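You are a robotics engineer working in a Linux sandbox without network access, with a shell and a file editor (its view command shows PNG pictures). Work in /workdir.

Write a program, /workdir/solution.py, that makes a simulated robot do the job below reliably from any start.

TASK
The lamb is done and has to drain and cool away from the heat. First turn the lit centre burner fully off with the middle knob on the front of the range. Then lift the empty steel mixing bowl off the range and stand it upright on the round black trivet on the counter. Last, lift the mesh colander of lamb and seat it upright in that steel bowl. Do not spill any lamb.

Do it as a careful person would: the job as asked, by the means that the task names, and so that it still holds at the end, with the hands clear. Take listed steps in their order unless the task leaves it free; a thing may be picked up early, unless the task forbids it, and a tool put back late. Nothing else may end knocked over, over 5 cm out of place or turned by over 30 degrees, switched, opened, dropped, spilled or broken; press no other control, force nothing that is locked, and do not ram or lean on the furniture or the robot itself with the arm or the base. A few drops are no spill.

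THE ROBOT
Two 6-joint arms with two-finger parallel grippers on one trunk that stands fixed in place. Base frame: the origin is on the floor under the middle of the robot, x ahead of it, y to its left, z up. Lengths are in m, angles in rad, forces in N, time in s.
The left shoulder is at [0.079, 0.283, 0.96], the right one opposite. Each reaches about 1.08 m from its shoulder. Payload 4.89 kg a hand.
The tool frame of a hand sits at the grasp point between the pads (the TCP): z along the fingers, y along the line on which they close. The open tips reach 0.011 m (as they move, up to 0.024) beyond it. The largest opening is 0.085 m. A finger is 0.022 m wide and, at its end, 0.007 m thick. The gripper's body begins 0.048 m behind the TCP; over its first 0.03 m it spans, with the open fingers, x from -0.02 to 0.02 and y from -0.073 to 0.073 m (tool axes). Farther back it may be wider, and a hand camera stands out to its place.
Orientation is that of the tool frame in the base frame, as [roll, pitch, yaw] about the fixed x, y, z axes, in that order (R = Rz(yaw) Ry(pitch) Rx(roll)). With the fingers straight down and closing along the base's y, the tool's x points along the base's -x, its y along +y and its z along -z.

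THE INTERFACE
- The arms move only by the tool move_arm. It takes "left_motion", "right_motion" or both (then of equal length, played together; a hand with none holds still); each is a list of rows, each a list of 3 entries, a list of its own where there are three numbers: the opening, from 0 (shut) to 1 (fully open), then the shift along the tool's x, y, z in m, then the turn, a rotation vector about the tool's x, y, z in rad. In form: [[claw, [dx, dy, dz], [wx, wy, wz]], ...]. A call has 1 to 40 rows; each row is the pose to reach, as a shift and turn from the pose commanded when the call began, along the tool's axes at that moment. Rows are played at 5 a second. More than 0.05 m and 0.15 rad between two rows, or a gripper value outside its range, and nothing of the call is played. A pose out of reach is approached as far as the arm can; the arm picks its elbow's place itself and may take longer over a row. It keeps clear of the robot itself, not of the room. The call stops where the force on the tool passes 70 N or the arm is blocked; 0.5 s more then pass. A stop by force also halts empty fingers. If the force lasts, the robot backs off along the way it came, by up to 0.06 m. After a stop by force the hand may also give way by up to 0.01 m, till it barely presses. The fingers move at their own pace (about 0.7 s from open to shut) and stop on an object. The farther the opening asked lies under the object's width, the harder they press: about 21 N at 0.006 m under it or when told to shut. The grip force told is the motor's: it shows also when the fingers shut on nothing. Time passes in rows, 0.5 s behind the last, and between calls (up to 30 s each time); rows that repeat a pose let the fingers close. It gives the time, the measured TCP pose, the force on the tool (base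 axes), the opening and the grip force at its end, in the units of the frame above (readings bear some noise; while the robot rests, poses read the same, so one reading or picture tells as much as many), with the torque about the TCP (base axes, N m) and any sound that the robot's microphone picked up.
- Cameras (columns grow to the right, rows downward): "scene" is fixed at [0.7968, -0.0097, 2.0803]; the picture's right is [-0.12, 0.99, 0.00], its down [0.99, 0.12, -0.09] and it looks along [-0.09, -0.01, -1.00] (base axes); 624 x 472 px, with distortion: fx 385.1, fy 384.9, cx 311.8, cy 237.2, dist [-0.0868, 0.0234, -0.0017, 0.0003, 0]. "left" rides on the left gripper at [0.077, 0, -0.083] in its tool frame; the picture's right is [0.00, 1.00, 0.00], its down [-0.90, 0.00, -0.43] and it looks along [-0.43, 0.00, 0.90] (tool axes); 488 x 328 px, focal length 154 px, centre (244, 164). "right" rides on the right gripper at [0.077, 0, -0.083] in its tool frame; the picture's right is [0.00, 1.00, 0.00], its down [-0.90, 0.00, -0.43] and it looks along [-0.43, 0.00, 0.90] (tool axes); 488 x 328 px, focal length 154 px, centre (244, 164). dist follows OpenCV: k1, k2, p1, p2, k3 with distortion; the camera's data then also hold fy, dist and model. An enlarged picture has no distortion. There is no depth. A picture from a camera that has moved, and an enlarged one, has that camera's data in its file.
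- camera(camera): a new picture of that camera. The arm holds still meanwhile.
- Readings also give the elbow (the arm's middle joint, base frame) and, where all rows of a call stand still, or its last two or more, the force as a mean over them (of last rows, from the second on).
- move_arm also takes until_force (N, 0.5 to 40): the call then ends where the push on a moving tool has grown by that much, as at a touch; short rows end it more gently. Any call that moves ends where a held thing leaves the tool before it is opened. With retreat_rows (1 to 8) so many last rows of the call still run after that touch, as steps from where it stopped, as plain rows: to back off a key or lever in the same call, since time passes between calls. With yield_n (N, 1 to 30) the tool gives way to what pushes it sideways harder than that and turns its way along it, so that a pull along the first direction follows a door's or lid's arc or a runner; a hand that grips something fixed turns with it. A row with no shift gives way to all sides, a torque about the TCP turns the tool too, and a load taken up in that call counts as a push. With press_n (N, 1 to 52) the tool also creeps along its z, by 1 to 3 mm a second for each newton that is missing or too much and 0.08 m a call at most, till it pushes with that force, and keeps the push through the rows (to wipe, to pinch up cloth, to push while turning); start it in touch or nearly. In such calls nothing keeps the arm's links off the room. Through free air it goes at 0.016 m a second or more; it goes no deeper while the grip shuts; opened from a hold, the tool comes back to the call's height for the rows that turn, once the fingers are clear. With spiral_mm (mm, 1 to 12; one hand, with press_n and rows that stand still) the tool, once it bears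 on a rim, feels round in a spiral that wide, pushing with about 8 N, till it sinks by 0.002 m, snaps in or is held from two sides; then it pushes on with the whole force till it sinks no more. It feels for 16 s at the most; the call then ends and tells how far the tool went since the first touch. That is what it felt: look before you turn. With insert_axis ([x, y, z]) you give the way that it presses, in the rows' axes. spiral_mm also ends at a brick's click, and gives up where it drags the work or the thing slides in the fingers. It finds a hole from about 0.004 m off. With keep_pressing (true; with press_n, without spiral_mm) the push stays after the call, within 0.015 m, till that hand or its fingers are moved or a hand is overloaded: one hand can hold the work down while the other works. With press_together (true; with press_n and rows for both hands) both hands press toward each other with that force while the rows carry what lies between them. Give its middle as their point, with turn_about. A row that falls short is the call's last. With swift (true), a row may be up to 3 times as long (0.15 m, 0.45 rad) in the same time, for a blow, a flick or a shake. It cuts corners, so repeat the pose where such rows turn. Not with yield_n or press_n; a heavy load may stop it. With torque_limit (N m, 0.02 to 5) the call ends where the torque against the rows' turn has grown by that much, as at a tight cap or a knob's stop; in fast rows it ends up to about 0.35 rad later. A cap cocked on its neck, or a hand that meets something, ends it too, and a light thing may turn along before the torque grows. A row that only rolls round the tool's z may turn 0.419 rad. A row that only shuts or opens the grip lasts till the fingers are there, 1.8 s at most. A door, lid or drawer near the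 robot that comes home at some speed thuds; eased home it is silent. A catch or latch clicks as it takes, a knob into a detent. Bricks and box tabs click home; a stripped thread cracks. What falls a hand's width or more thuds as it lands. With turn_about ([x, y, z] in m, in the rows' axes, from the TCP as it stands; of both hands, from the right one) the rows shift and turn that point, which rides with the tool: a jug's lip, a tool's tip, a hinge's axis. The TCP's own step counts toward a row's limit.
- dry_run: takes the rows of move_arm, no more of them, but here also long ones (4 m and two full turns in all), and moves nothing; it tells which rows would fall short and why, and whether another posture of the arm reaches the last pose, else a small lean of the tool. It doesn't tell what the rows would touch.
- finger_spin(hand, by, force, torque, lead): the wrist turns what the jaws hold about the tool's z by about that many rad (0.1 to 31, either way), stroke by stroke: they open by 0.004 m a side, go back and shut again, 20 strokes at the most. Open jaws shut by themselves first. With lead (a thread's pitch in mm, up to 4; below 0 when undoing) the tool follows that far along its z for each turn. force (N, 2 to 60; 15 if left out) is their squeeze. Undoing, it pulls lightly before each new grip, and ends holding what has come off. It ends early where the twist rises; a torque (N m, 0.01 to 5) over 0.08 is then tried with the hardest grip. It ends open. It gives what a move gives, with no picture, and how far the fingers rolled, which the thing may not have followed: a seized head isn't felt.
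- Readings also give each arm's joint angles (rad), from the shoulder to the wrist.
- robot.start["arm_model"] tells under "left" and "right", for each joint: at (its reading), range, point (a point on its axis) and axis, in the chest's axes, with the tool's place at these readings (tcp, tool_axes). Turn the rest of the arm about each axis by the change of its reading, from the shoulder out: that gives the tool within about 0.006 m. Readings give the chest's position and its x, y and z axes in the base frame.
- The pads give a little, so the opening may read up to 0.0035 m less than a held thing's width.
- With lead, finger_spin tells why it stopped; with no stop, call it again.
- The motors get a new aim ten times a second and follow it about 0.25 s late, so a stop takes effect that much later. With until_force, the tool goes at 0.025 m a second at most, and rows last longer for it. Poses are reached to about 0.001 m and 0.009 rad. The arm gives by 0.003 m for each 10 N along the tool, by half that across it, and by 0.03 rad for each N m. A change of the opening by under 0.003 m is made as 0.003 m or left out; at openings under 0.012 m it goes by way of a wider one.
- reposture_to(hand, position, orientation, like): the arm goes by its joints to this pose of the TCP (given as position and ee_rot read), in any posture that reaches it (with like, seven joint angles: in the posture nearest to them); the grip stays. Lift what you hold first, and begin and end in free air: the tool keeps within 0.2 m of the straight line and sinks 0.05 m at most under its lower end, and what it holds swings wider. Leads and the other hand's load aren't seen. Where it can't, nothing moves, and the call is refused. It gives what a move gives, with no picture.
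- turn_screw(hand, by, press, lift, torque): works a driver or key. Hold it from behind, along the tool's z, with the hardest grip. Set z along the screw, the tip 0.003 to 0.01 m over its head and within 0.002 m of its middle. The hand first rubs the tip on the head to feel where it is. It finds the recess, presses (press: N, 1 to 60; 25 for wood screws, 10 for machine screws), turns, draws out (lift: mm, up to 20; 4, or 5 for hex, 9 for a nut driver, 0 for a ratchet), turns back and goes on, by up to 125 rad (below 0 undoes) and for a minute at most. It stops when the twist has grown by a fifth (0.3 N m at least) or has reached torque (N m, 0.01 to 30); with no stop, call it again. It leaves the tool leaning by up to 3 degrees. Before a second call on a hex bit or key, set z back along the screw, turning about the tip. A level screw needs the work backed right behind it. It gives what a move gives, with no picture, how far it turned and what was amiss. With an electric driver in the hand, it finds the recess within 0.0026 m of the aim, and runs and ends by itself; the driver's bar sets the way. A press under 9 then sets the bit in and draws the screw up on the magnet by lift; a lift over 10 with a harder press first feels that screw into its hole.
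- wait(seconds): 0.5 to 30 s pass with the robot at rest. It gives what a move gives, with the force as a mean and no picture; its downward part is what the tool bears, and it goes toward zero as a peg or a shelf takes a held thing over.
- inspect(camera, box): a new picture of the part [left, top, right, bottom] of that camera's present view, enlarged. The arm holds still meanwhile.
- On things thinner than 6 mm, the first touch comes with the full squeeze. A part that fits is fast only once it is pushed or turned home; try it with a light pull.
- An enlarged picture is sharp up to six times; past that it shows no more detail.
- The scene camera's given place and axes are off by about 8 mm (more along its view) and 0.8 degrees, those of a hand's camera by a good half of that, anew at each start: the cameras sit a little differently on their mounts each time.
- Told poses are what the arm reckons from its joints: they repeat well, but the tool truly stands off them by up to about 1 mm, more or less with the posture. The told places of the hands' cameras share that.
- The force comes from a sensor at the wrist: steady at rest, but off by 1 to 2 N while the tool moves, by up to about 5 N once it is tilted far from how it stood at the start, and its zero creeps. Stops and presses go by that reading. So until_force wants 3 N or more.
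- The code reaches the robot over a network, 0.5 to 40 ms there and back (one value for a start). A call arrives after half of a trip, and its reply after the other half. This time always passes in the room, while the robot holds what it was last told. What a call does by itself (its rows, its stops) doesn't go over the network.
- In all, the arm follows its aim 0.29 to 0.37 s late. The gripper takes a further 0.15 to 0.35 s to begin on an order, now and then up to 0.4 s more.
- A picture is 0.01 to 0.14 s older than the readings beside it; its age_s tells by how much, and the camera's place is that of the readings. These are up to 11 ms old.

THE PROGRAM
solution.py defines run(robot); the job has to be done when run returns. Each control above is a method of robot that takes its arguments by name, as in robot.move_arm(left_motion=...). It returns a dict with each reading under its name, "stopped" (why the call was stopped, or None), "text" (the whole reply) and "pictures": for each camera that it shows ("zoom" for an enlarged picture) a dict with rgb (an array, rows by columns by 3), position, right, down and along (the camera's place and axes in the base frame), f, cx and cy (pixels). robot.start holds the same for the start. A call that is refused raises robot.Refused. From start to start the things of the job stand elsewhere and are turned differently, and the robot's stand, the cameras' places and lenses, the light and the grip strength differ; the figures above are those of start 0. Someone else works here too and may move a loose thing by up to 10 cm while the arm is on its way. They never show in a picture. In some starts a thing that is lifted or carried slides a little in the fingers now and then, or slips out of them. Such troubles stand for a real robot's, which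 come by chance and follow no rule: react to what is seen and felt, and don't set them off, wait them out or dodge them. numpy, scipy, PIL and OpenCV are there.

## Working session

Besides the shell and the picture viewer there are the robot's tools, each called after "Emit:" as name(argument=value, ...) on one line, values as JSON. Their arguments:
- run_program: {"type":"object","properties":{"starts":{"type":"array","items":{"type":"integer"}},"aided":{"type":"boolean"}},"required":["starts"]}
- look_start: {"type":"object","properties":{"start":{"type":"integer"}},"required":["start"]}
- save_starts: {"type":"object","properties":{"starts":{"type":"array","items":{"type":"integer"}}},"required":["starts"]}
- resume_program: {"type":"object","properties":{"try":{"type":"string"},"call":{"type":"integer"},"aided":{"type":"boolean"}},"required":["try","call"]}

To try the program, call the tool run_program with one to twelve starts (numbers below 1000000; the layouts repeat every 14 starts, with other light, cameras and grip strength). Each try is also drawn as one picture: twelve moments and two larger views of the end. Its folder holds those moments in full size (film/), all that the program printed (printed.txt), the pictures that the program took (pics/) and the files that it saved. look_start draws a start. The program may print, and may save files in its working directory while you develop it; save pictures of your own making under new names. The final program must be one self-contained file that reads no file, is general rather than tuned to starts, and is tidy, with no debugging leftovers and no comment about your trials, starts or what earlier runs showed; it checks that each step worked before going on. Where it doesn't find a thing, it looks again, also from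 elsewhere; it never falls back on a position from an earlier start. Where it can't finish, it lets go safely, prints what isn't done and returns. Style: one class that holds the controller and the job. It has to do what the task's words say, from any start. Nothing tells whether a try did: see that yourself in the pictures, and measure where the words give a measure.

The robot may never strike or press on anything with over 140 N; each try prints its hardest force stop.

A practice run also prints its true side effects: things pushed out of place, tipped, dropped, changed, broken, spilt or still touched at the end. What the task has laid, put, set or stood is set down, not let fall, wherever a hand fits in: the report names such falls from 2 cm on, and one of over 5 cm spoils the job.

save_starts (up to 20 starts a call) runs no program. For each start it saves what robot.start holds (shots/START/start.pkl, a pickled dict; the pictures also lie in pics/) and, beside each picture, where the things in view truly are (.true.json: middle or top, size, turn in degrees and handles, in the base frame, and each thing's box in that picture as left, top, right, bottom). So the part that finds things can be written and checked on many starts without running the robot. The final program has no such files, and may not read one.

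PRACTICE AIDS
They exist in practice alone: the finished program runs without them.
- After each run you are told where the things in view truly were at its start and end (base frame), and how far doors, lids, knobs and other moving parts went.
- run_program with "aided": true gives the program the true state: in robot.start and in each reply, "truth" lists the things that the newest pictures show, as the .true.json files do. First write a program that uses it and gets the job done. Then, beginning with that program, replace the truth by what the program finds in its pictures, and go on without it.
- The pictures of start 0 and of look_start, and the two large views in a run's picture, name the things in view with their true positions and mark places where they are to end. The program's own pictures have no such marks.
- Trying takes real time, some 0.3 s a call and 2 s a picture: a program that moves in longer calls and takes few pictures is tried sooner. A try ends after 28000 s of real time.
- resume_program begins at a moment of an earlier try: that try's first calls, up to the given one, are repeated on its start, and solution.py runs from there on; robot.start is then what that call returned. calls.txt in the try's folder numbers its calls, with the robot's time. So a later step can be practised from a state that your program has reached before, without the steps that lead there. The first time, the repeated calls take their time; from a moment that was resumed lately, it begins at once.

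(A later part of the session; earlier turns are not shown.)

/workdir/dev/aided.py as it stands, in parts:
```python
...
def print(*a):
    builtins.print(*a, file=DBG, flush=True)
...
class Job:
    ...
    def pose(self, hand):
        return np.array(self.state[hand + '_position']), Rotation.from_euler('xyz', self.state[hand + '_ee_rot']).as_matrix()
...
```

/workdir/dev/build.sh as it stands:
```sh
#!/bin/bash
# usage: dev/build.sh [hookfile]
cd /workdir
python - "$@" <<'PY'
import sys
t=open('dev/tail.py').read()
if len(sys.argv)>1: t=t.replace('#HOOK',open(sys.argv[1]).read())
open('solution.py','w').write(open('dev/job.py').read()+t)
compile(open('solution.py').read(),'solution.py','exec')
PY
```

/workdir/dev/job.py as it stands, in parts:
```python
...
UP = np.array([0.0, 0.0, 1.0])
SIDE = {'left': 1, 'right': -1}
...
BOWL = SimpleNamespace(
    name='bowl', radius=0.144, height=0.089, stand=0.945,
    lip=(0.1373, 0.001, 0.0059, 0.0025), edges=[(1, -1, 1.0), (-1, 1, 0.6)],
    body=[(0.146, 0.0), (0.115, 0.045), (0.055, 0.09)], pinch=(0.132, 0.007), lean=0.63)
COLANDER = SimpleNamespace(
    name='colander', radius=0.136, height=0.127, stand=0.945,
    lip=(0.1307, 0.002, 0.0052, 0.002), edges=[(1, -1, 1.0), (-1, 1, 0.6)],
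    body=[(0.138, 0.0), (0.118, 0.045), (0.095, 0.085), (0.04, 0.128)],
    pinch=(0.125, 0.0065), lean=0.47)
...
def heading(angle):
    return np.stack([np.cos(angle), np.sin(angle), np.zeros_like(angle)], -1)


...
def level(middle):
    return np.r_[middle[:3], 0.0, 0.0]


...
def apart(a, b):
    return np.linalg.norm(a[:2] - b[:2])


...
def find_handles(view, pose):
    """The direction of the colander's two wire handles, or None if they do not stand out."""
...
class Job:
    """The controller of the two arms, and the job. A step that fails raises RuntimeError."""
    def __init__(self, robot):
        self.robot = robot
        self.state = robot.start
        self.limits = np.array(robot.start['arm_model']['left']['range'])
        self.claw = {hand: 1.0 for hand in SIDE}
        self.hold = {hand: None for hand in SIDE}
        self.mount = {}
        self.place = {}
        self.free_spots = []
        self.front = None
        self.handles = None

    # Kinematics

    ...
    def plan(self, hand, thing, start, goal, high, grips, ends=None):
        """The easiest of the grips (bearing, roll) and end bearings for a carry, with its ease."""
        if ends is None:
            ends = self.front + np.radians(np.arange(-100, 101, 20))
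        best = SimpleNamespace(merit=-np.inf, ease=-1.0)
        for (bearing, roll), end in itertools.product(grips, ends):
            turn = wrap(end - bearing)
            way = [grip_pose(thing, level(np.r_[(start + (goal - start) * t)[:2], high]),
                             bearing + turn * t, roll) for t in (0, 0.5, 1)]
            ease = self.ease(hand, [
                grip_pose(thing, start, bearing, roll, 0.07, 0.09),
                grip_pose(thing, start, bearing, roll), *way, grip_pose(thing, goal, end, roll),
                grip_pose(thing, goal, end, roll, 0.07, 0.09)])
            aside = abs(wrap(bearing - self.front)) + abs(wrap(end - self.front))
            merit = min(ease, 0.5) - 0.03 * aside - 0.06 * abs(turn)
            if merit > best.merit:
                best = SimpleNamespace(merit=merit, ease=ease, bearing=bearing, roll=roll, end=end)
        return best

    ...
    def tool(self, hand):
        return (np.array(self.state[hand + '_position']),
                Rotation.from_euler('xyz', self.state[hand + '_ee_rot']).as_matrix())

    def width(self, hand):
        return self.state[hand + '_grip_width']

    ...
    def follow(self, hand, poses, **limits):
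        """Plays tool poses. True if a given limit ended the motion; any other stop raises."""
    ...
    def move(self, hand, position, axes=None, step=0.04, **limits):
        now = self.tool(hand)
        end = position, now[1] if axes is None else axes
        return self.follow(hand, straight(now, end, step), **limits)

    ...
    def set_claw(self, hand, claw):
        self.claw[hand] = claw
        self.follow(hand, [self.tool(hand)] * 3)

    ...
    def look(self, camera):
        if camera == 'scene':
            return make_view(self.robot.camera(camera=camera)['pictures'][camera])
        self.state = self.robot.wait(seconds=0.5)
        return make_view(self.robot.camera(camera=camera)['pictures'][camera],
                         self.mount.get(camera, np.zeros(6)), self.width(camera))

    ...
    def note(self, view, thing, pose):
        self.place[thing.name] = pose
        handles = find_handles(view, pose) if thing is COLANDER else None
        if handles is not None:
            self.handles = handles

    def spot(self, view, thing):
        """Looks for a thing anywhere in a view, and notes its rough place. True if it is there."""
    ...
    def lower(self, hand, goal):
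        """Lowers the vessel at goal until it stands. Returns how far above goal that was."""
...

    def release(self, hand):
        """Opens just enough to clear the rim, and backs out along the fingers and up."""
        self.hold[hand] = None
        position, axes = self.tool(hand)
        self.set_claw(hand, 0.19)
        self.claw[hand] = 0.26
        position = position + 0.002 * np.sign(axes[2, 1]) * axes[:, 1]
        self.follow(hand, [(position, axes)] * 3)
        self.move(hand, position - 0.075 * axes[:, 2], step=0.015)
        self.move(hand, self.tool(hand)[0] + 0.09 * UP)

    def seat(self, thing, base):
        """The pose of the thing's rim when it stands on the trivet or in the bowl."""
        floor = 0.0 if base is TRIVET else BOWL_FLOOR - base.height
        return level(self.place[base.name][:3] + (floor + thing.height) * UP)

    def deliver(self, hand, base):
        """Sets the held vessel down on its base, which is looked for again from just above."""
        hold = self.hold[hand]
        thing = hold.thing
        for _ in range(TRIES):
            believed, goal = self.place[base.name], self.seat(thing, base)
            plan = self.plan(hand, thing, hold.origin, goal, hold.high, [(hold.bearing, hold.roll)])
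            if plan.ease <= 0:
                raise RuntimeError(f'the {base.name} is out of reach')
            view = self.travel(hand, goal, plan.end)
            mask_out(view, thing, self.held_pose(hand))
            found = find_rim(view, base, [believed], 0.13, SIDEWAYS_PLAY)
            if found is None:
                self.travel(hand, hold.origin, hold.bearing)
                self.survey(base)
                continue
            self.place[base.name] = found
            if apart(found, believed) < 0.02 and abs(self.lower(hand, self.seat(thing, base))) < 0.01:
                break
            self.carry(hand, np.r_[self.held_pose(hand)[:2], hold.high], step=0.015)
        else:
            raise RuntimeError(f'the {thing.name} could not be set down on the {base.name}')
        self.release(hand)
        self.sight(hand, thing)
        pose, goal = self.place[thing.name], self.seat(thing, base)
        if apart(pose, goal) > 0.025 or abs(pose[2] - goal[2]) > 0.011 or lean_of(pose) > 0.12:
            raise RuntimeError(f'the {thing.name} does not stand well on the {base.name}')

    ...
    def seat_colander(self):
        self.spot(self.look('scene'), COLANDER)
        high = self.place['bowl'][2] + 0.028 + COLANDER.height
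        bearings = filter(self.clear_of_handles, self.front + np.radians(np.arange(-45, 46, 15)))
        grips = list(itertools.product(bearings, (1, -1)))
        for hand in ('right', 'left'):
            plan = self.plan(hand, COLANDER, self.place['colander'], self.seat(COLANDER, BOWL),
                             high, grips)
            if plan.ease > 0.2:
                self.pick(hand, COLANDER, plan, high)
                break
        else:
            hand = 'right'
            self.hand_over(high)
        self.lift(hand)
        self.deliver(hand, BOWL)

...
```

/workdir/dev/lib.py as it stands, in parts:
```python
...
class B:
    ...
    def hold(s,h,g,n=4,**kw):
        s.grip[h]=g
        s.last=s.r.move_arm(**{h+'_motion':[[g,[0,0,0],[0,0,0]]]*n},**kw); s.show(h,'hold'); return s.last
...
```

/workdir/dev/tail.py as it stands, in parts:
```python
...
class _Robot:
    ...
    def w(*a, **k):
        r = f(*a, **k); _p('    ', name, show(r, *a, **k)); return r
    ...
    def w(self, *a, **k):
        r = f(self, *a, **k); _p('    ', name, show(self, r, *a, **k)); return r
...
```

```bash
cd /workdir; grep -v "^#.* pic " runs/014_start0/dbg.txt | grep -v "find_rim.*n=1 \[.*XXX" | cut -c1-200 | sed -n 8,110p
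```

```text
     bar_angle 92
#42 t=64.0 STOP turn_burner_off left stopped in row 5 (left hand): the torque grew by the amount asked; the commanded pose is now the measured one [0.6797, 0.1994, 0.8318] [-1.5, 0.3, -0.9] 0.0148 []
     bar_angle 0
     flame_area 0.0
     find_mount [ 2.3 -2.   0.8 -1.7 -6.1 -4.8]
     find_rim trivet n=1 [ 0.7394 -0.4105  0.9373] lean 0.0 ERR [ 0.4 -0.5 -0.7] (tilt 0) score 0.89
     find_near trivet [ 0.7394 -0.4105  0.9373] lean 0.0 ERR [ 0.4 -0.5 -0.7] (tilt 0) score 0.89
     find_rim bowl n=1 [ 0.8913 -0.023   1.032 ] lean 0.0 ERR [ 0.3 -2.  -2.5] (tilt 0) score 0.85
     find_near bowl [ 0.8914 -0.0231  1.0319] lean 0.0 ERR [ 0.4 -2.1 -2.6] (tilt 0) score 0.85
     find_rim bowl n=1 [ 0.8897 -0.0223  1.0345] lean 0.0 ERR [-1.3 -1.3  0. ] (tilt 0) score 0.75
     find_near bowl [ 0.8892 -0.0219  1.0347] lean 0.0 ERR [-1.8 -0.9  0.2] (tilt 0) score 0.75
     fit_held bowl [ 0.8905 -0.021   1.0347] lean 0.8 ERR [-0.1 -0.4  0.2] (tilt 0) score 0.79; believed score 0.69 shift [  1.   1.  -0. -10.   9.]
     pick right bowl ease 0.54 bearing -20 roll 1 end -20 w 0.0096 empty 2.4
     fit_held bowl [ 0.8923 -0.0208  1.0479] lean 0.5 ERR [ 1.6 -0.  -0.6] (tilt 1) score 0.72; believed score 0.64 shift [  2.   0.  -1.   1. -11.]
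     watch right F [-2.2, 0.8, -1.5] T [0.13, 0.29, -0.05] w 0.0096 g 19.0 -> [ 0.8904 -0.0212  1.0492] lean 1.0 ERR [-0.1 -0.9  0.7] (tilt 1)
     fit_held bowl [ 0.8716 -0.0208  1.0833] lean 0.4 ERR [ 0.9  0.3 -0.2] (tilt 1) score 0.72; believed score 0.56 shift [  1.   0.  -1.   3. -17.]
     watch right F [-2.3, -0.4, -1.6] T [0.25, 0.24, 0.03] w 0.0096 g 19.2 -> [ 0.8716 -0.0208  1.0833] lean 0.4 ERR [ 0.9  0.3 -0.2] (tilt 1)
     fit_held bowl [ 0.8055 -0.2157  1.0835] lean 0.4 ERR [-0.6 -0.4 -1. ] (tilt 1) score 0.63; believed score 0.53 shift [-1. -0. -0.  6. -2.]
     watch right F [-2.1, 0.1, -1.2] T [0.22, 0.3, 0.0] w 0.0096 g 18.8 -> [ 0.8064 -0.2156  1.0838] lean 0.4 ERR [ 0.5 -0.4 -0.7] (tilt 1)
     fit_held bowl [ 0.7388 -0.4134  1.0838] lean 1.0 ERR [ 0.6 -3.2 -0.7] (tilt 1) score 0.59; believed score 0.48 shift [-0. -2. -1.  8. 19.]
     watch right F [-1.9, 0.3, -1.7] T [0.2, 0.33, -0.02] w 0.0096 g 19.0 -> [ 0.7391 -0.4109  1.0843] lean 0.2 ERR [ 1.3  0.2 -0.2] (tilt 1)
     find_rim trivet n=1 [ 0.7399 -0.4099  0.9373] lean 0.0 ERR [ 0.9  0.1 -0.7] (tilt 0) score 0.83
     fit_held bowl [ 0.7412 -0.4119  1.0415] lean 0.4 ERR [ 2.4 -3.2 -1. ] (tilt 1) score 0.71; believed score 0.66 shift [ 1. -2. -0. -2.  8.]
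     watch right F [-2.0, -0.7, -1.6] T [0.3, 0.3, 0.08] w 0.0096 g 19.1 -> [ 0.7401 -0.4095  1.0419] lean 0.2 ERR [ 1.3 -0.4 -0.6] (tilt 1)
#107 t=151.9 STOP stand_bowl>deliver>lower>move right stopped in row 8 (right hand): the force on the tool changed by as much as was asked; the commanded pose now lies on the row's line, as far along 
     lower miss 0.0011 F [-1.5, 0.0, 0.0]
     find_rim bowl n=1 [ 0.7385 -0.4097  1.0283] lean 0.4 ERR [-1.1  1.5  0.8] (tilt 0) score 0.77
     find_near bowl [ 0.7385 -0.4098  1.0268] lean 0.0 ERR [-1.5  1.2 -0.7] (tilt 0) score 0.76
     find_rim colander n=1 [0.8807 0.4318 1.073 ] lean 0.0 ERR [-0.3  2.8  0.5] (tilt 0) score 0.65
     find_handles 90
     find_rim colander n=1 [0.8797 0.4278 1.071 ] lean 0.0 ERR [-1.3 -1.2 -1.5] (tilt 0) score 0.69
     find_near colander [0.8797 0.4278 1.0709] lean 0.0 ERR [-1.3 -1.2 -1.6] (tilt 0) score 0.69
     find_handles 89
     find_rim colander n=1 [0.8785 0.4286 1.0733] lean 0.0 ERR [-2.5 -0.4  0.8] (tilt 0) score 0.73
     find_near colander [0.8785 0.4286 1.0733] lean 0.0 ERR [-2.5 -0.4  0.8] (tilt 0) score 0.73
     find_handles None
     fit_held colander [0.8829 0.4298 1.0713] lean 0.9 ERR [ 2.4 -0.  -1.2] (tilt 0) score 0.80; believed score 0.76 shift [ 4.  1. -2. -8. 13.]
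     pick left colander ease 0.70 bearing -21 roll -1 end -36 w 0.0108 empty -0.4
     fit_held colander [0.885  0.4306 1.0832] lean 0.9 ERR [ 4.9 -0.5 -2.3] (tilt 1) score 0.82; believed score 0.37 shift [ 2.  0. -2.  5.  4.]
     watch left F [-0.3, -0.9, -4.6] T [0.25, 0.31, 0.02] w 0.0108 g 18.7 -> [0.885  0.4306 1.0832] lean 0.9 ERR [ 4.9 -0.5 -2.3] (tilt 1)
     fit_held colander [0.8635 0.429  1.1719] lean 0.5 ERR [ 3.8 -2.4 -1.6] (tilt 1) score 0.79; believed score 0.68 shift [-2. -2.  0. -4. -9.]
     watch left F [0.1, -0.9, -4.7] T [0.25, 0.35, 0.0] w 0.0108 g 18.9 -> [0.8654 0.4311 1.1717] lean 0.9 ERR [ 5.3 -1.  -1.8] (tilt 1)
     fit_held colander [0.8687 0.2782 1.1719] lean 0.7 ERR [ 4.4 -2.2 -2.6] (tilt 1) score 0.78; believed score 0.66 shift [ -1.  -2.   0. -10. -10.]
     watch left F [0.4, -1.1, -4.5] T [0.33, 0.41, 0.03] w 0.0108 g 19.1 -> [0.8698 0.2797 1.1718] lean 1.0 ERR [ 4.8 -1.4 -2.7] (tilt 1)
     fit_held colander [0.8727 0.1281 1.1715] lean 0.5 ERR [ 2.9 -2.5 -2. ] (tilt 1) score 0.70; believed score 0.41 shift [-2. -1.  1. -6. -6.]
     watch left F [0.3, -0.6, -4.6] T [0.3, 0.37, -0.03] w 0.0108 g 18.5 -> [0.8727 0.1281 1.1715] lean 0.5 ERR [ 2.9 -2.5 -2. ] (tilt 1)
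     fit_held colander [ 0.8822 -0.0222  1.1701] lean 1.0 ERR [ 6.3 -3.3 -3.4] (tilt 1) score 0.59; believed score 0.53 shift [  3.  -1.  -2. -12.  -7.]
     watch left F [0.4, -0.5, -4.4] T [0.3, 0.38, -0.04] w 0.0108 g 18.7 -> [ 0.8797 -0.0213  1.1722] lean 0.6 ERR [ 3.  -2.9 -1.3] (tilt 1)
     fit_held colander [ 0.8777 -0.0212  1.0854] lean 0.4 ERR [ 0.5 -1.6 -0.1] (tilt 1) score 0.66; believed score 0.64 shift [-1.  1.  1.  7. -2.]
     watch left F [0.5, -1.2, -4.2] T [0.44, 0.4, 0.0] w 0.0108 g 18.8 -> [ 0.8789 -0.0219  1.0844] lean 0.6 ERR [ 2.2 -2.5 -1.1] (tilt 1)
     find_rim colander n=1 [ 0.8774 -0.0201  1.0855] lean 0.6 ERR [ 1.7 -0.6 -0. ] (tilt 1) score 0.72
     find_near colander [ 0.8776 -0.0203  1.0854] lean 0.0 ERR [ 1.6 -0.3 -0.1] (tilt 1) score 0.75
     find_handles 74
     find_rim colander n=1 [ 0.874  -0.0204  1.0874] lean 0.0 ERR [-3.  -0.4  1.9] (tilt 1) score 0.79
     find_near colander [ 0.8739 -0.0204  1.0875] lean 0.0 ERR [-3.1 -0.4  2. ] (tilt 1) score 0.79
     find_handles 75
     fit_held colander [ 0.8761 -0.0214  1.0872] lean 0.6 ERR [-0.5 -1.1  1.7] (tilt 1) score 0.73; believed score 0.72 shift [ 2. -1. -0. 10. -4.]
     pick right colander ease 0.69 bearing 36 roll 1 end 20 w 0.0116 empty 0.2
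     fit_held colander [ 0.874  -0.0119  1.0811] lean 4.3 ERR [ 3.4  1.3 -0.3] (tilt 5) score 0.76; believed score 0.29 shift [ -1.   8.  -3.  39. -57.]
     watch right F [-0.9, 0.6, -0.1] T [-0.37, 0.2, -0.11] w 0.0104 g 18.6 -> [ 0.874  -0.0119  1.0811] lean 4.3 ERR [ 3.4  1.3 -0.3] (tilt 5)
     fit_held colander [ 0.8732 -0.0126  1.0988] lean 4.5 ERR [ 3.9  1.2 -0.5] (tilt 5) score 0.77; believed score 0.75 shift [ 0. -0.  0.  2.  1.]
     watch right F [-0.5, 0.1, -3.0] T [-0.33, 0.27, -0.08] w 0.0104 g 19.5 -> [ 0.8731 -0.0121  1.0987] lean 4.5 ERR [ 4.   1.7 -0.6] (tilt 5)
     fit_held colander [ 0.8539 -0.0129  1.1818] lean 0.4 ERR [ 4.7  2.5 -0.7] (tilt 1) score 0.69; believed score 0.65 shift [ 1.  0. -0.  4. -4.]
     watch right F [-0.5, 0.4, -3.7] T [-0.32, 0.24, -0.1] w 0.0104 g 18.7 -> [ 0.8529 -0.013   1.1819] lean 0.1 ERR [ 3.9  2.1 -0.6] (tilt 1)
     fit_held colander [ 0.7929 -0.2116  1.183 ] lean 0.3 ERR [0.6 0.3 0.5] (tilt 1) score 0.66; believed score 0.56 shift [-3. -1.  1. 10.  3.]
     watch right F [-0.9, 0.3, -3.0] T [-0.28, 0.27, -0.08] w 0.0104 g 19.1 -> [ 0.7955 -0.2108  1.1818] lean 0.3 ERR [ 3.9  1.3 -0.7] (tilt 1)
     fit_held colander [ 0.7384 -0.4095  1.1817] lean 0.2 ERR [3.4 0.3 0.2] (tilt 1) score 0.56; believed score 0.55 shift [-0.  0.  0.  5.  0.]
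     watch right F [-0.8, 0.4, -2.7] T [-0.18, 0.38, -0.07] w 0.0104 g 18.9 -> [ 0.7386 -0.41    1.1815] lean 0.3 ERR [ 3.9 -0.2 -0. ] (tilt 1)
     find_rim bowl n=1 [ 0.7396 -0.4112  1.0268] lean 0.0 ERR [-0.4 -0.2 -0.7] (tilt 0) score 0.72
     fit_held colander [ 0.7412 -0.4109  1.0837] lean 0.2 ERR [ 5.4  0.3 -0.8] (tilt 1) score 0.61; believed score 0.63 shift [ 1.  0. -0.  2. -6.]
     watch right F [-1.0, 0.5, -2.5] T [-0.2, 0.34, -0.08] w 0.0104 g 18.7 -> [ 0.7398 -0.4111  1.0841] lean 0.3 ERR [ 4.1 -0.3 -0.4] (tilt 1)
#183 t=259.9 STOP seat_colander>deliver>lower>move right stopped in row 8 (right hand): the force on the tool changed by as much as was asked; the commanded pose now lies on the row's line, as far alo
     lower miss 0.0011 F [0.3, 0.5, -1.7]
     find_rim colander n=1 [ 0.7265 -0.4159  1.0686] lean 0.3 ERR [ 0.8 -0.1 -0.9] (tilt 0) score 0.74
     find_near colander [ 0.7267 -0.4159  1.0689] lean 0.0 ERR [ 0.7  0.1 -0.6] (tilt 0) score 0.74
     find_handles 59
END t=271.3 cpu 16.6
```

```bash
cd /workdir; tail -12 runs/014_start0/calls.txt | cut -c1-250; cat > dev/t17.py <<'EOF'
import pickle,glob
exec(open('dev/job.py').read())
class Rb: pass
for k in range(14):
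    st=pickle.load(open(f'shots/{k}/start.pkl','rb')); r=Rb(); r.start=st; j=Job(r)
    piv={0:(.715,.2),1:(.765,.2)}
    import json
    T={}
    for f in glob.glob(f'shots/{k}/pics/*.true.json'):
        d=json.load(open(f)); d=d if isinstance(d,list) else d.get('things',d)
        for t in d: T[t['name']]=t
    c=level(np.array(T['mesh colander']['centre'])+UP*.0635); b=level(np.array(T['steel mixing bowl']['centre'])+UP*.0445); tr=np.array(T['trivet']['centre'])
    j.front=np.radians(T['mesh colander']['yaw']-90); goal=level(np.r_[tr[:2],1.07]); high=1.182
    txt='%d '%k
    meeting=level(np.r_[b[:2],1.084]+0.01*heading(j.front))
    txt+=' give '+' '.join('%d:%.2f'%(a,j.plan('left',COLANDER,c,meeting,high,[(j.front+np.radians(a),-1)],[j.front-np.radians(36)]).ease) for a in (-51,-36,-21,0))
    txt+=' take %.2f'%j.plan('right',COLANDER,meeting,goal,high,[(j.front+np.radians(36),1)]).ease
    for h in SIDE: txt+=' | %s '%h+' '.join('%d:%.2f'%(a,j.plan(h,COLANDER,c,goal,high,[(j.front+np.radians(a),r) for r in (1,-1)]).ease) for a in (-36,0,36))
    txt+=' | bowl '+' '.join('%d:%.2f'%(a,j.plan('right',BOWL,b,level(np.r_[tr[:2],1.027]),1.084,[(j.front+np.radians(a),r) for r in (1,-1)]).ease) for a in (-72,-36,0,36))
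    print(txt)
EOF
python dev/t17.py; grep -h " pick " runs/014*/dbg.txt | grep -v "^#"; cat dev/slip.py | head -3; python dev/slip.py runs/009_start{1000,2001,3002} runs/011* 2>&1 | cut -c1-220
```

```text
179 255.5 s move_arm
180 256.5 s wait
181 256.5 s camera
182 257.7 s move_arm
183 259.9 s move_arm
184 261.6 s move_arm
185 262.9 s move_arm
186 264.6 s move_arm
187 265.9 s move_arm
188 266.9 s wait
189 266.9 s camera
190 271.3 s move_arm
0  give -51:0.12 -36:0.44 -21:0.70 0:0.72 take 0.69 | left -36:-1.00 0:-1.00 36:-1.00 | right -36:-1.00 0:-1.00 36:-1.00 | bowl -72:-1.00 -36:0.07 0:0.47 36:0.57
1  give -51:0.15 -36:0.47 -21:0.51 0:0.51 take 0.58 | left -36:-1.00 0:-1.00 36:-1.00 | right -36:-1.00 0:-1.00 36:-1.00 | bowl -72:-1.00 -36:-1.00 0:0.68 36:0.57
2  give -51:0.12 -36:0.44 -21:0.70 0:0.72 take 0.70 | left -36:-1.00 0:-1.00 36:-1.00 | right -36:-1.00 0:-1.00 36:-1.00 | bowl -72:-1.00 -36:0.07 0:0.52 36:0.57
3  give -51:0.15 -36:0.47 -21:0.51 0:0.51 take 0.58 | left -36:-1.00 0:-1.00 36:-1.00 | right -36:-1.00 0:-1.00 36:-1.00 | bowl -72:-1.00 -36:-1.00 0:0.58 36:0.57
4  give -51:0.12 -36:0.44 -21:0.70 0:0.72 take 0.64 | left -36:0.11 0:0.11 36:0.11 | right -36:-1.00 0:-1.00 36:-1.00 | bowl -72:-1.00 -36:0.07 0:0.49 36:0.57
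5  give -51:0.05 -36:0.36 -21:0.69 0:0.73 take 0.68 | left -36:0.49 0:0.49 36:0.49 | right -36:-1.00 0:-1.00 36:-1.00 | bowl -72:-1.00 -36:-1.00 0:0.50 36:0.59
6  give -51:0.15 -36:0.47 -21:0.50 0:0.50 take 0.59 | left -36:-0.07 0:-0.07 36:-0.07 | right -36:-1.00 0:-1.00 36:-1.00 | bowl -72:-1.00 -36:-1.00 0:0.67 36:0.60
7  give -51:0.15 -36:0.47 -21:0.50 0:0.50 take 0.59 | left -36:-1.00 0:-1.00 36:-1.00 | right -36:-1.00 0:-1.00 36:-1.00 | bowl -72:-1.00 -36:-1.00 0:0.64 36:0.56
8  give -51:0.19 -36:0.52 -21:0.62 0:0.62 take 0.63 | left -36:-1.00 0:-1.00 36:-1.00 | right -36:-1.00 0:-1.00 36:-1.00 | bowl -72:-1.00 -36:0.37 0:0.51 36:0.56
9  give -51:0.05 -36:0.36 -21:0.69 0:0.73 take 0.66 | left -36:-1.00 0:-1.00 36:-1.00 | right -36:-1.00 0:-1.00 36:-1.00 | bowl -72:-1.00 -36:-1.00 0:0.55 36:0.56
10  give -51:0.19 -36:0.52 -21:0.62 0:0.62 take 0.71 | left -36:-1.00 0:-1.00 36:-1.00 | right -36:-1.00 0:-1.00 36:-1.00 | bowl -72:-1.00 -36:0.37 0:0.62 36:0.56
11  give -51:0.07 -36:0.40 -21:0.70 0:0.74 take 0.50 | left -36:-1.00 0:-1.00 36:-1.00 | right -36:-1.00 0:-1.00 36:-1.00 | bowl -72:-1.00 -36:0.37 0:0.51 36:0.56
12  give -51:-1.00 -36:-1.00 -21:-1.00 0:-1.00 take 0.45 | left -36:-1.00 0:-1.00 36:-1.00 | right -36:-1.00 0:0.23 36:0.56 | bowl -72:0.56 -36:0.56 0:0.37 36:0.25
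13  give -51:0.05 -36:0.36 -21:0.69 0:0.73 take 0.69 | left -36:-1.00 0:-1.00 36:-1.00 | right -36:-1.00 0:-1.00 36:-1.00 | bowl -72:-1.00 -36:-1.00 0:0.53 36:0.57
     pick right bowl ease 0.54 bearing -20 roll 1 end -20 w 0.0096 empty 2.4
     pick left colander ease 0.70 bearing -21 roll -1 end -36 w 0.0108 empty -0.4
     pick right colander ease 0.69 bearing 36 roll 1 end 20 w 0.0116 empty 0.2
     pick right bowl ease 0.56 bearing -60 roll 1 end -100 w 0.0093 empty 0.0
     pick right colander ease 0.54 bearing 30 roll -1 end 40 w 0.0093 empty 0.1
     pick right colander ease 0.54 bearing 30 roll -1 end 40 w 0.0099 empty -0.2
     pick right colander ease 0.54 bearing 30 roll -1 end 40 w 0.0099 empty -0.3
     pick right colander ease 0.54 bearing 30 roll -1 end 40 w 0.0104 empty -0.3
     pick right bowl ease 0.56 bearing 40 roll -1 end 40 w 0.0091 empty -0.1
     pick left colander ease 0.70 bearing -21 roll -1 end -36 w 0.0112 empty 0.0
     pick right colander ease 0.50 bearing 36 roll 1 end 20 w 0.0116 empty -0.3
     pick right bowl ease 0.50 bearing 0 roll 1 end 0 w 0.0092 empty 0.1
     pick left colander ease 0.50 bearing -30 roll 1 end -40 w 0.0104 empty 0.8
import pickle,sys,glob,numpy as np
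from scipy.spatial.transform import Rotation
np.set_printoptions(precision=1,suppress=True,linewidth=170)
runs/009_start1000 
    bowl_shut [  0.9 -85.3  88.5] tilt 1 w 9.2 f 26 
    col_shut [  0.1  75.9 104.4] tilt 1 w 12.3 f 26 | col_lift1 d[-0.5 -3.5  7.2] tilt 1 w 12.3 
    take_shut [ -3.1 -78.  101.9] tilt 1 w 12.8 f 26
runs/009_start2001 
    bowl_shut [  0.7 -84.6  88.3] tilt 0 w 9.2 f 26 
    col_shut [  0.2  75.8 105.4] tilt 1 w 12.3 f 28 
    take_shut [ -2.3 -77.5 101.7] tilt 2 w 13.3 f 26 | col_lift3 d[ 2.4 -0.3  0.6] tilt 2 w 13.3
runs/009_start3002 
    bowl_shut [  1.7 -86.8  89.3] tilt 1 w 9.7 f 42 
    col_shut [  0.2  76.1 104.9] tilt 1 w 12.5 f 44 
    take_shut [  1.2 -79.5  99.4] tilt 4 w 14.0 f 41 | col_lift3 d[2.6 0.4 0.7] tilt 3 w 13.6
runs/011_start22 
    bowl_shut [  1.1 -85.8  82.5] tilt 1 w 9.4 f 35 
    col_shut [-0.3 87.  82.3] tilt 1 w 10.8 f 34 
    take_shut [ -1.8 -86.7  81.1] tilt 1 w 10.8 f 35 | col_lift3 d[ 2.4 -0.8  0.1] tilt 0 w 10.4
runs/011_start25 
    bowl_shut [  0.2 -86.   84.3] tilt 1 w 9.1 f 27 
    col_shut [ 0.4 86.7 83.2] tilt 1 w 10.4 f 26 | col_lift2 d[ 0.2 -3.4 10.2] tilt 2 w 11.6 
    take_shut [ -3.7 -87.2  79.7] tilt 1 w 11.2 f 26
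runs/011_start26 
runs/011_start31 
    bowl_shut [  1.2 -86.6  83.4] tilt 1 w 9.1 f 34 
    col_shut [-0.8 87.3 81.7] tilt 0 w 10.9 f 33 
    take_shut [ -1.8 -87.4  81. ] tilt 1 w 10.9 f 34 | col_lift3 d[ 2.4 -0.5  0.5] tilt 1 w 10.9
runs/011_start37 
    bowl_shut [  1.2 -86.3  82.3] tilt 1 w 9.2 f 20 
    col_shut [-0.8 86.6 82.8] tilt 0 w 10.3 f 21 
    take_shut [ -2.8 -87.3  81.6] tilt 1 w 10.8 f 20 | col_lift3 d[ 3.5 -0.2  0.3] tilt 0 w 10.8
```

```bash
cd /workdir; cat > dev/h_rel.py <<'EOF'
def _run(self):
    hand='right'; self.claw[hand]=0
    def rep(tag):
        r=self.robot.wait(seconds=0.5); self.state=r; self.robot.camera(camera='scene'); self.robot.camera(camera=hand); 
        print(tag,'bowl',_T['steel mixing bowl']['centre'],_T['steel mixing bowl']['tilt'],'col',_T['mesh colander']['centre'],_T['mesh colander']['tilt'],'F',r[hand+'_force'],'w',r[hand+'_grip_width'])
    rep('start')
    position, axes = self.tool(hand)
    self.set_claw(hand, 0.19); rep('0.19')
    self.claw[hand] = 0.26
    position = position + 0.002 * np.sign(axes[2, 1]) * axes[:, 1]
    self.follow(hand, [(position, axes)] * 3); rep('0.26')
    for b in (0.01,0.02,0.03,0.045,0.075):
        self.move(hand, position - b * axes[:, 2], step=0.015); rep(b)
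Job.run=_run
_init=Job.__init__
def _i(self,robot):
    robot.start['arm_model']=_pickle.load(open('/workdir/shots/0/start.pkl','rb'))['arm_model'] if 'arm_model' not in robot.start else robot.start['arm_model']
    _init(self,robot)
Job.__init__=_i
EOF
python - <<'EOF'
import pickle
print(pickle.load(open('/workdir/shots/0/start.pkl','rb'))['arm_model']['left']['range'])
s=open('/workdir/dev/h_rel.py').read()
s=s.replace("_pickle.load(open('/workdir/shots/0/start.pkl','rb'))['arm_model']","{'left':{'range':%s}}"%pickle.load(open('/workdir/shots/0/start.pkl','rb'))['arm_model']['left']['range'])
open('/workdir/dev/h_rel.py','w').write(s)
EOF
dev/build.sh dev/h_rel.py
```

```text
[[-2.96706, 2.96706], [-1.65806, 1.95477], [0.0, 0.0], [0.03491, 2.86234], [-1.15192, 4.76475], [-2.96706, 2.96706], [-3.05433, 3.05433]]
```

Emit:
resume_program(try="014_start0", call=183, aided=true)

```text
start 0: the program ran to its end; ended at 276 s after 31 calls; force stops 0; side effects: none; picture: runs/015_start0/film.png
truly, at the start (base frame, m): centre burner knob middle [0.715, 0.2, 0.832], turned to 90.0 degrees (shut 0.0, open 165.0); steel mixing bowl middle [0.891, -0.021, 0.99], turned -90.0 degrees; trivet middle [0.739, -0.41, 0.929], turned -165.0 degrees; mesh colander middle [0.881, 0.429, 1.009], turned -90.0 degrees; bowl top [0.891, -0.021, 0.949], turned -90.0 degrees; front left burner knob middle [0.715, 0.355, 0.832], turned to 0.0 degrees (shut 0.0, open 165.0); wooden spatula middle [0.81, 0.144, 0.949], turned 84.0 degrees; back left burner knob middle [0.715, 0.44, 0.832], turned to 0.0 degrees (shut 0.0, open 165.0); oven light knob middle [0.715, 0.525, 0.832], turned to 0.0 degrees (shut 0.0, open 90.0)
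truly, at the end (base frame, m): centre burner knob middle [0.715, 0.2, 0.832], turned to -0.0 degrees (shut 0.0, open 165.0); steel mixing bowl middle [0.733, -0.414, 0.983], turned -92.0 degrees; trivet middle [0.739, -0.41, 0.929], turned -165.0 degrees; mesh colander middle [0.729, -0.415, 1.006], turned -121.0 degrees; bowl top [0.733, -0.414, 0.942], turned -92.0 degrees; pepper top middle [0.972, -0.472, 0.944], turned -90.0 degrees; oven dial middle [0.715, -0.125, 0.832], turned to 0.0 degrees (shut 0.0, open 260.0)
truly, parts that move: centre burner knob turns from 0 (shut) to 165 (open) degrees: 90 at the start, -0 to 90 on the way, -0 at the end; front left burner knob turns from 0 (shut) to 165 (open) degrees: 0 at the start, 0 to 0 on the way, 0 at the end; back left burner knob turns from 0 (shut) to 165 (open) degrees: 0 at the start, 0 to 0 on the way, 0 at the end; oven light knob turns from 0 (shut) to 90 (open) degrees: 0 at the start, 0 to 0 on the way, 0 at the end; front right burner knob turns from 0 (shut) to 165 (open) degrees: 0 at the start, 0 to 0 on the way, 0 at the end; back right burner knob turns from 0 (shut) to 165 (open) degrees: 0 at the start, 0 to 0 on the way, 0 at the end; oven dial turns from 0 (shut) to 260 (open) degrees: 0 at the start, 0 to 0 on the way, 0 at the end; oven door turns from 0 (shut) to 88 (open) degrees: -0 at the start, -0 to -0 on the way, -0 at the end
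start bowl [0.739, -0.411, 0.983] 0 col [0.736, -0.411, 1.007] 1 F [0.5, 0.7, -2.0] w 0.0104
0.19 bowl [0.737, -0.412, 0.983] 0 col [0.734, -0.412, 1.006] 1 F [0.5, 0.8, 3.9] w 0.0156
0.26 bowl [0.736, -0.412, 0.983] 0 col [0.734, -0.412, 1.006] 0 F [0.4, 0.7, 4.5] w 0.0212
0.01 bowl [0.733, -0.414, 0.983] 0 col [0.731, -0.414, 1.006] 0 F [-1.1, 0.3, 0.0] w 0.022
0.02 bowl [0.733, -0.414, 0.983] 0 col [0.731, -0.413, 1.007] 2 F [-1.5, 0.7, 0.7] w 0.022
0.03 bowl [0.733, -0.414, 0.983] 0 col [0.731, -0.413, 1.007] 2 F [-2.1, 0.2, 0.7] w 0.022
0.045 bowl [0.733, -0.414, 0.983] 0 col [0.731, -0.413, 1.007] 2 F [-1.8, 0.5, 0.9] w 0.022
0.075 bowl [0.733, -0.414, 0.983] 0 col [0.729, -0.415, 1.006] 0 F [-1.0, -0.1, 0.8] w 0.0216
```

```bash
cd /workdir; python - <<'EOF'
s=open('dev/h_rel.py').read()
a=s.index("    self.set_claw(hand, 0.19)"); b=s.index("Job.run=_run")
s=s[:a]+'''    inward = np.sign(axes[2, 1]) * axes[:, 1]
    self.claw[hand] = 0.19
    self.follow(hand, [(position + k * 0.001 * inward, axes) for k in (0, 1, 2, 2.5, 2.5)]); rep('0.19')
    self.move(hand, position + 0.0025 * inward - 0.015 * axes[:, 2], step=0.005); rep('back15')
    self.claw[hand] = 0.3
    self.follow(hand, [(position + 0.001 * inward - 0.015 * axes[:, 2], axes)] * 3); rep('0.3')
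    for b in (0.025,0.035,0.045,0.075):
        self.move(hand, position - b * axes[:, 2], step=0.015); rep(b)
'''+s[b:]
open('dev/h_rel.py','w').write(s)
EOF
dev/build.sh dev/h_rel.py
```

```text
(no output)
```

Emit:
resume_program(try="014_start0", call=183, aided=true)

```text
start 0: the program ran to its end; ended at 277 s after 31 calls; force stops 0; side effects: none; picture: runs/016_start0/film.png
truly, at the start (base frame, m): centre burner knob middle [0.715, 0.2, 0.832], turned to 90.0 degrees (shut 0.0, open 165.0); steel mixing bowl middle [0.891, -0.021, 0.99], turned -90.0 degrees; trivet middle [0.739, -0.41, 0.929], turned -165.0 degrees; mesh colander middle [0.881, 0.429, 1.009], turned -90.0 degrees; bowl top [0.891, -0.021, 0.949], turned -90.0 degrees; front left burner knob middle [0.715, 0.355, 0.832], turned to 0.0 degrees (shut 0.0, open 165.0); wooden spatula middle [0.81, 0.144, 0.949], turned 84.0 degrees; back left burner knob middle [0.715, 0.44, 0.832], turned to 0.0 degrees (shut 0.0, open 165.0); oven light knob middle [0.715, 0.525, 0.832], turned to 0.0 degrees (shut 0.0, open 90.0)
truly, at the end (base frame, m): centre burner knob middle [0.715, 0.2, 0.832], turned to -0.0 degrees (shut 0.0, open 165.0); steel mixing bowl middle [0.737, -0.412, 0.983], turned -91.0 degrees; trivet middle [0.739, -0.41, 0.929], turned -165.0 degrees; mesh colander middle [0.732, -0.413, 1.006], turned -121.0 degrees; bowl top [0.737, -0.412, 0.942], turned -91.0 degrees; pepper top middle [0.972, -0.472, 0.944], turned -90.0 degrees
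truly, parts that move: centre burner knob turns from 0 (shut) to 165 (open) degrees: 90 at the start, -0 to 90 on the way, -0 at the end; front left burner knob turns from 0 (shut) to 165 (open) degrees: 0 at the start, 0 to 0 on the way, 0 at the end; back left burner knob turns from 0 (shut) to 165 (open) degrees: 0 at the start, 0 to 0 on the way, 0 at the end; oven light knob turns from 0 (shut) to 90 (open) degrees: 0 at the start, 0 to 0 on the way, 0 at the end; oven dial turns from 0 (shut) to 260 (open) degrees: 0 at the start, 0 to 0 on the way, 0 at the end; top prep unit drawer slides from 0 (shut) to 595 (open) mm: 0 at the start, 0 to 0 on the way, 0 at the end
start bowl [0.739, -0.411, 0.983] 0 col [0.736, -0.411, 1.007] 1 F [0.5, 0.7, -2.0] w 0.0104
0.19 bowl [0.737, -0.412, 0.983] 0 col [0.735, -0.412, 1.006] 1 F [-1.9, 0.1, 1.1] w 0.0164
back15 bowl [0.737, -0.412, 0.983] 0 col [0.735, -0.412, 1.006] 1 F [-1.3, 0.1, 1.4] w 0.0164
0.3 bowl [0.737, -0.412, 0.983] 0 col [0.733, -0.413, 1.006] 0 F [-1.3, 0.1, 1.2] w 0.0256
0.025 bowl [0.737, -0.412, 0.983] 0 col [0.732, -0.413, 1.006] 0 F [-1.1, -0.1, 1.0] w 0.0256
0.035 bowl [0.737, -0.412, 0.983] 0 col [0.732, -0.413, 1.006] 0 F [-1.0, 0.3, 0.7] w 0.0256
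0.045 bowl [0.737, -0.412, 0.983] 0 col [0.732, -0.413, 1.006] 0 F [-1.6, 0.4, 1.1] w 0.0256
0.075 bowl [0.737, -0.412, 0.983] 0 col [0.732, -0.413, 1.006] 0 F [-0.5, 1.0, 1.1] w 0.0256
```

```bash
cd /workdir; python - <<'EOF'
s=open('dev/job.py').read()
def rep(a,b):
    global s
    assert s.count(a)==1,(s.count(a),a)
    s=s.replace(a,b)
a=s.index("    def release(self, hand):"); b=s.index("    def seat(self, thing, base):")
s=s[:a]+'''    def release(self, hand):
        """Opens toward the inside first, as the outer finger has little room, and backs out."""
        self.hold[hand] = None
        position, axes = self.tool(hand)
        inward, back = np.sign(axes[2, 1]) * axes[:, 1], -axes[:, 2]
        self.claw[hand] = min(1.0, (self.width(hand) + 0.006) / 0.085)
        self.follow(hand, [(position + min(0.001 * k, 0.0025) * inward, axes) for k in range(5)])
        self.move(hand, position + 0.0025 * inward + 0.015 * back, step=0.005)
        self.set_claw(hand, 0.32)
        self.move(hand, position + 0.075 * back, step=0.015)
        self.move(hand, position + 0.075 * back + 0.09 * UP)

'''+s[b:]
rep("min(ease, 0.5) - 0.03","min(ease, 0.33) - 0.03")
rep("""        self.place[thing.name] = pose
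        handles = find_handles(view, pose) if thing is COLANDER else None
        if handles is not None:
            self.handles = handles
""","""        if thing is COLANDER and (self.handles is None or apart(pose, self.place[thing.name]) > 0.04):
            self.handles = find_handles(view, pose)
        self.place[thing.name] = pose
""")
rep("""        self.spot(self.look('scene'), COLANDER)
""","""        self.handles = None
        self.spot(self.look('scene'), COLANDER)
""")
rep("""            if apart(found, believed) < 0.02 and abs(self.lower(hand, self.seat(thing, base))) < 0.01:
                break
""","""            if apart(found, believed) < 0.02 and abs(self.lower(hand, self.seat(thing, base))) < 0.02:
                break
""")
rep("abs(pose[2] - goal[2]) > 0.011","abs(pose[2] - goal[2]) > 0.02")
open('dev/job.py','w').write(s)
EOF
dev/build.sh
cat > dev/sm.py <<'EOF'
import sys,glob,re,numpy as np
for d in sorted(sum([glob.glob('runs/%s*'%a) for a in sys.argv[1:]],[])):
    T=open(d+'/dbg.txt').read().split('\n'); out=[]; tag=''
    E={}
    for l in T:
        if l.startswith('#'): tag=l.split()[-1]
        m=re.search(r'ERR \[([^\]]*)\] \(tilt (\d+)\)',l)
        if m and ('find_near' in l or 'watch' in l):
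            e=np.array(m.group(1).split(),float); k=('sight' if 'find_near' in l else 'held')
            E.setdefault(k,[]).append(np.r_[np.hypot(*e[:2]),e[2],int(m.group(2))])
        m=re.search(r'fit_held.* score ([\d.-]+);',l)
        if m: E.setdefault('sc',[]).append(float(m.group(1)))
        if 'lower miss' in l: out.append('miss%.0f'%(1000*float(l.split()[2])))
        if ' pick ' in l and not l.startswith('#'): w=l.split(); out.append('%s-%s b%s w%.1f'%(w[1][0],w[2][:3],w[6],1000*float(w[12])))
        if 'None' in l and 'find_rim' in l: out.append('NONE(%s %s)'%(l.split()[1],tag[-20:]))
        if l.startswith('END'): out.append(l)
    s=d[5:]
    for k in ('sight','held'):
        if k in E: e=np.array(E[k]); s+=' %s xy%.0f z%.0f..%.0f t%d'%(k,e[:,0].max(),e[:,1].min(),e[:,1].max(),e[:,2].max())
    print(s,'minsc %.2f'%min(E.get('sc',[9])),' '.join(out))
EOF
```

```text
(no output)
```

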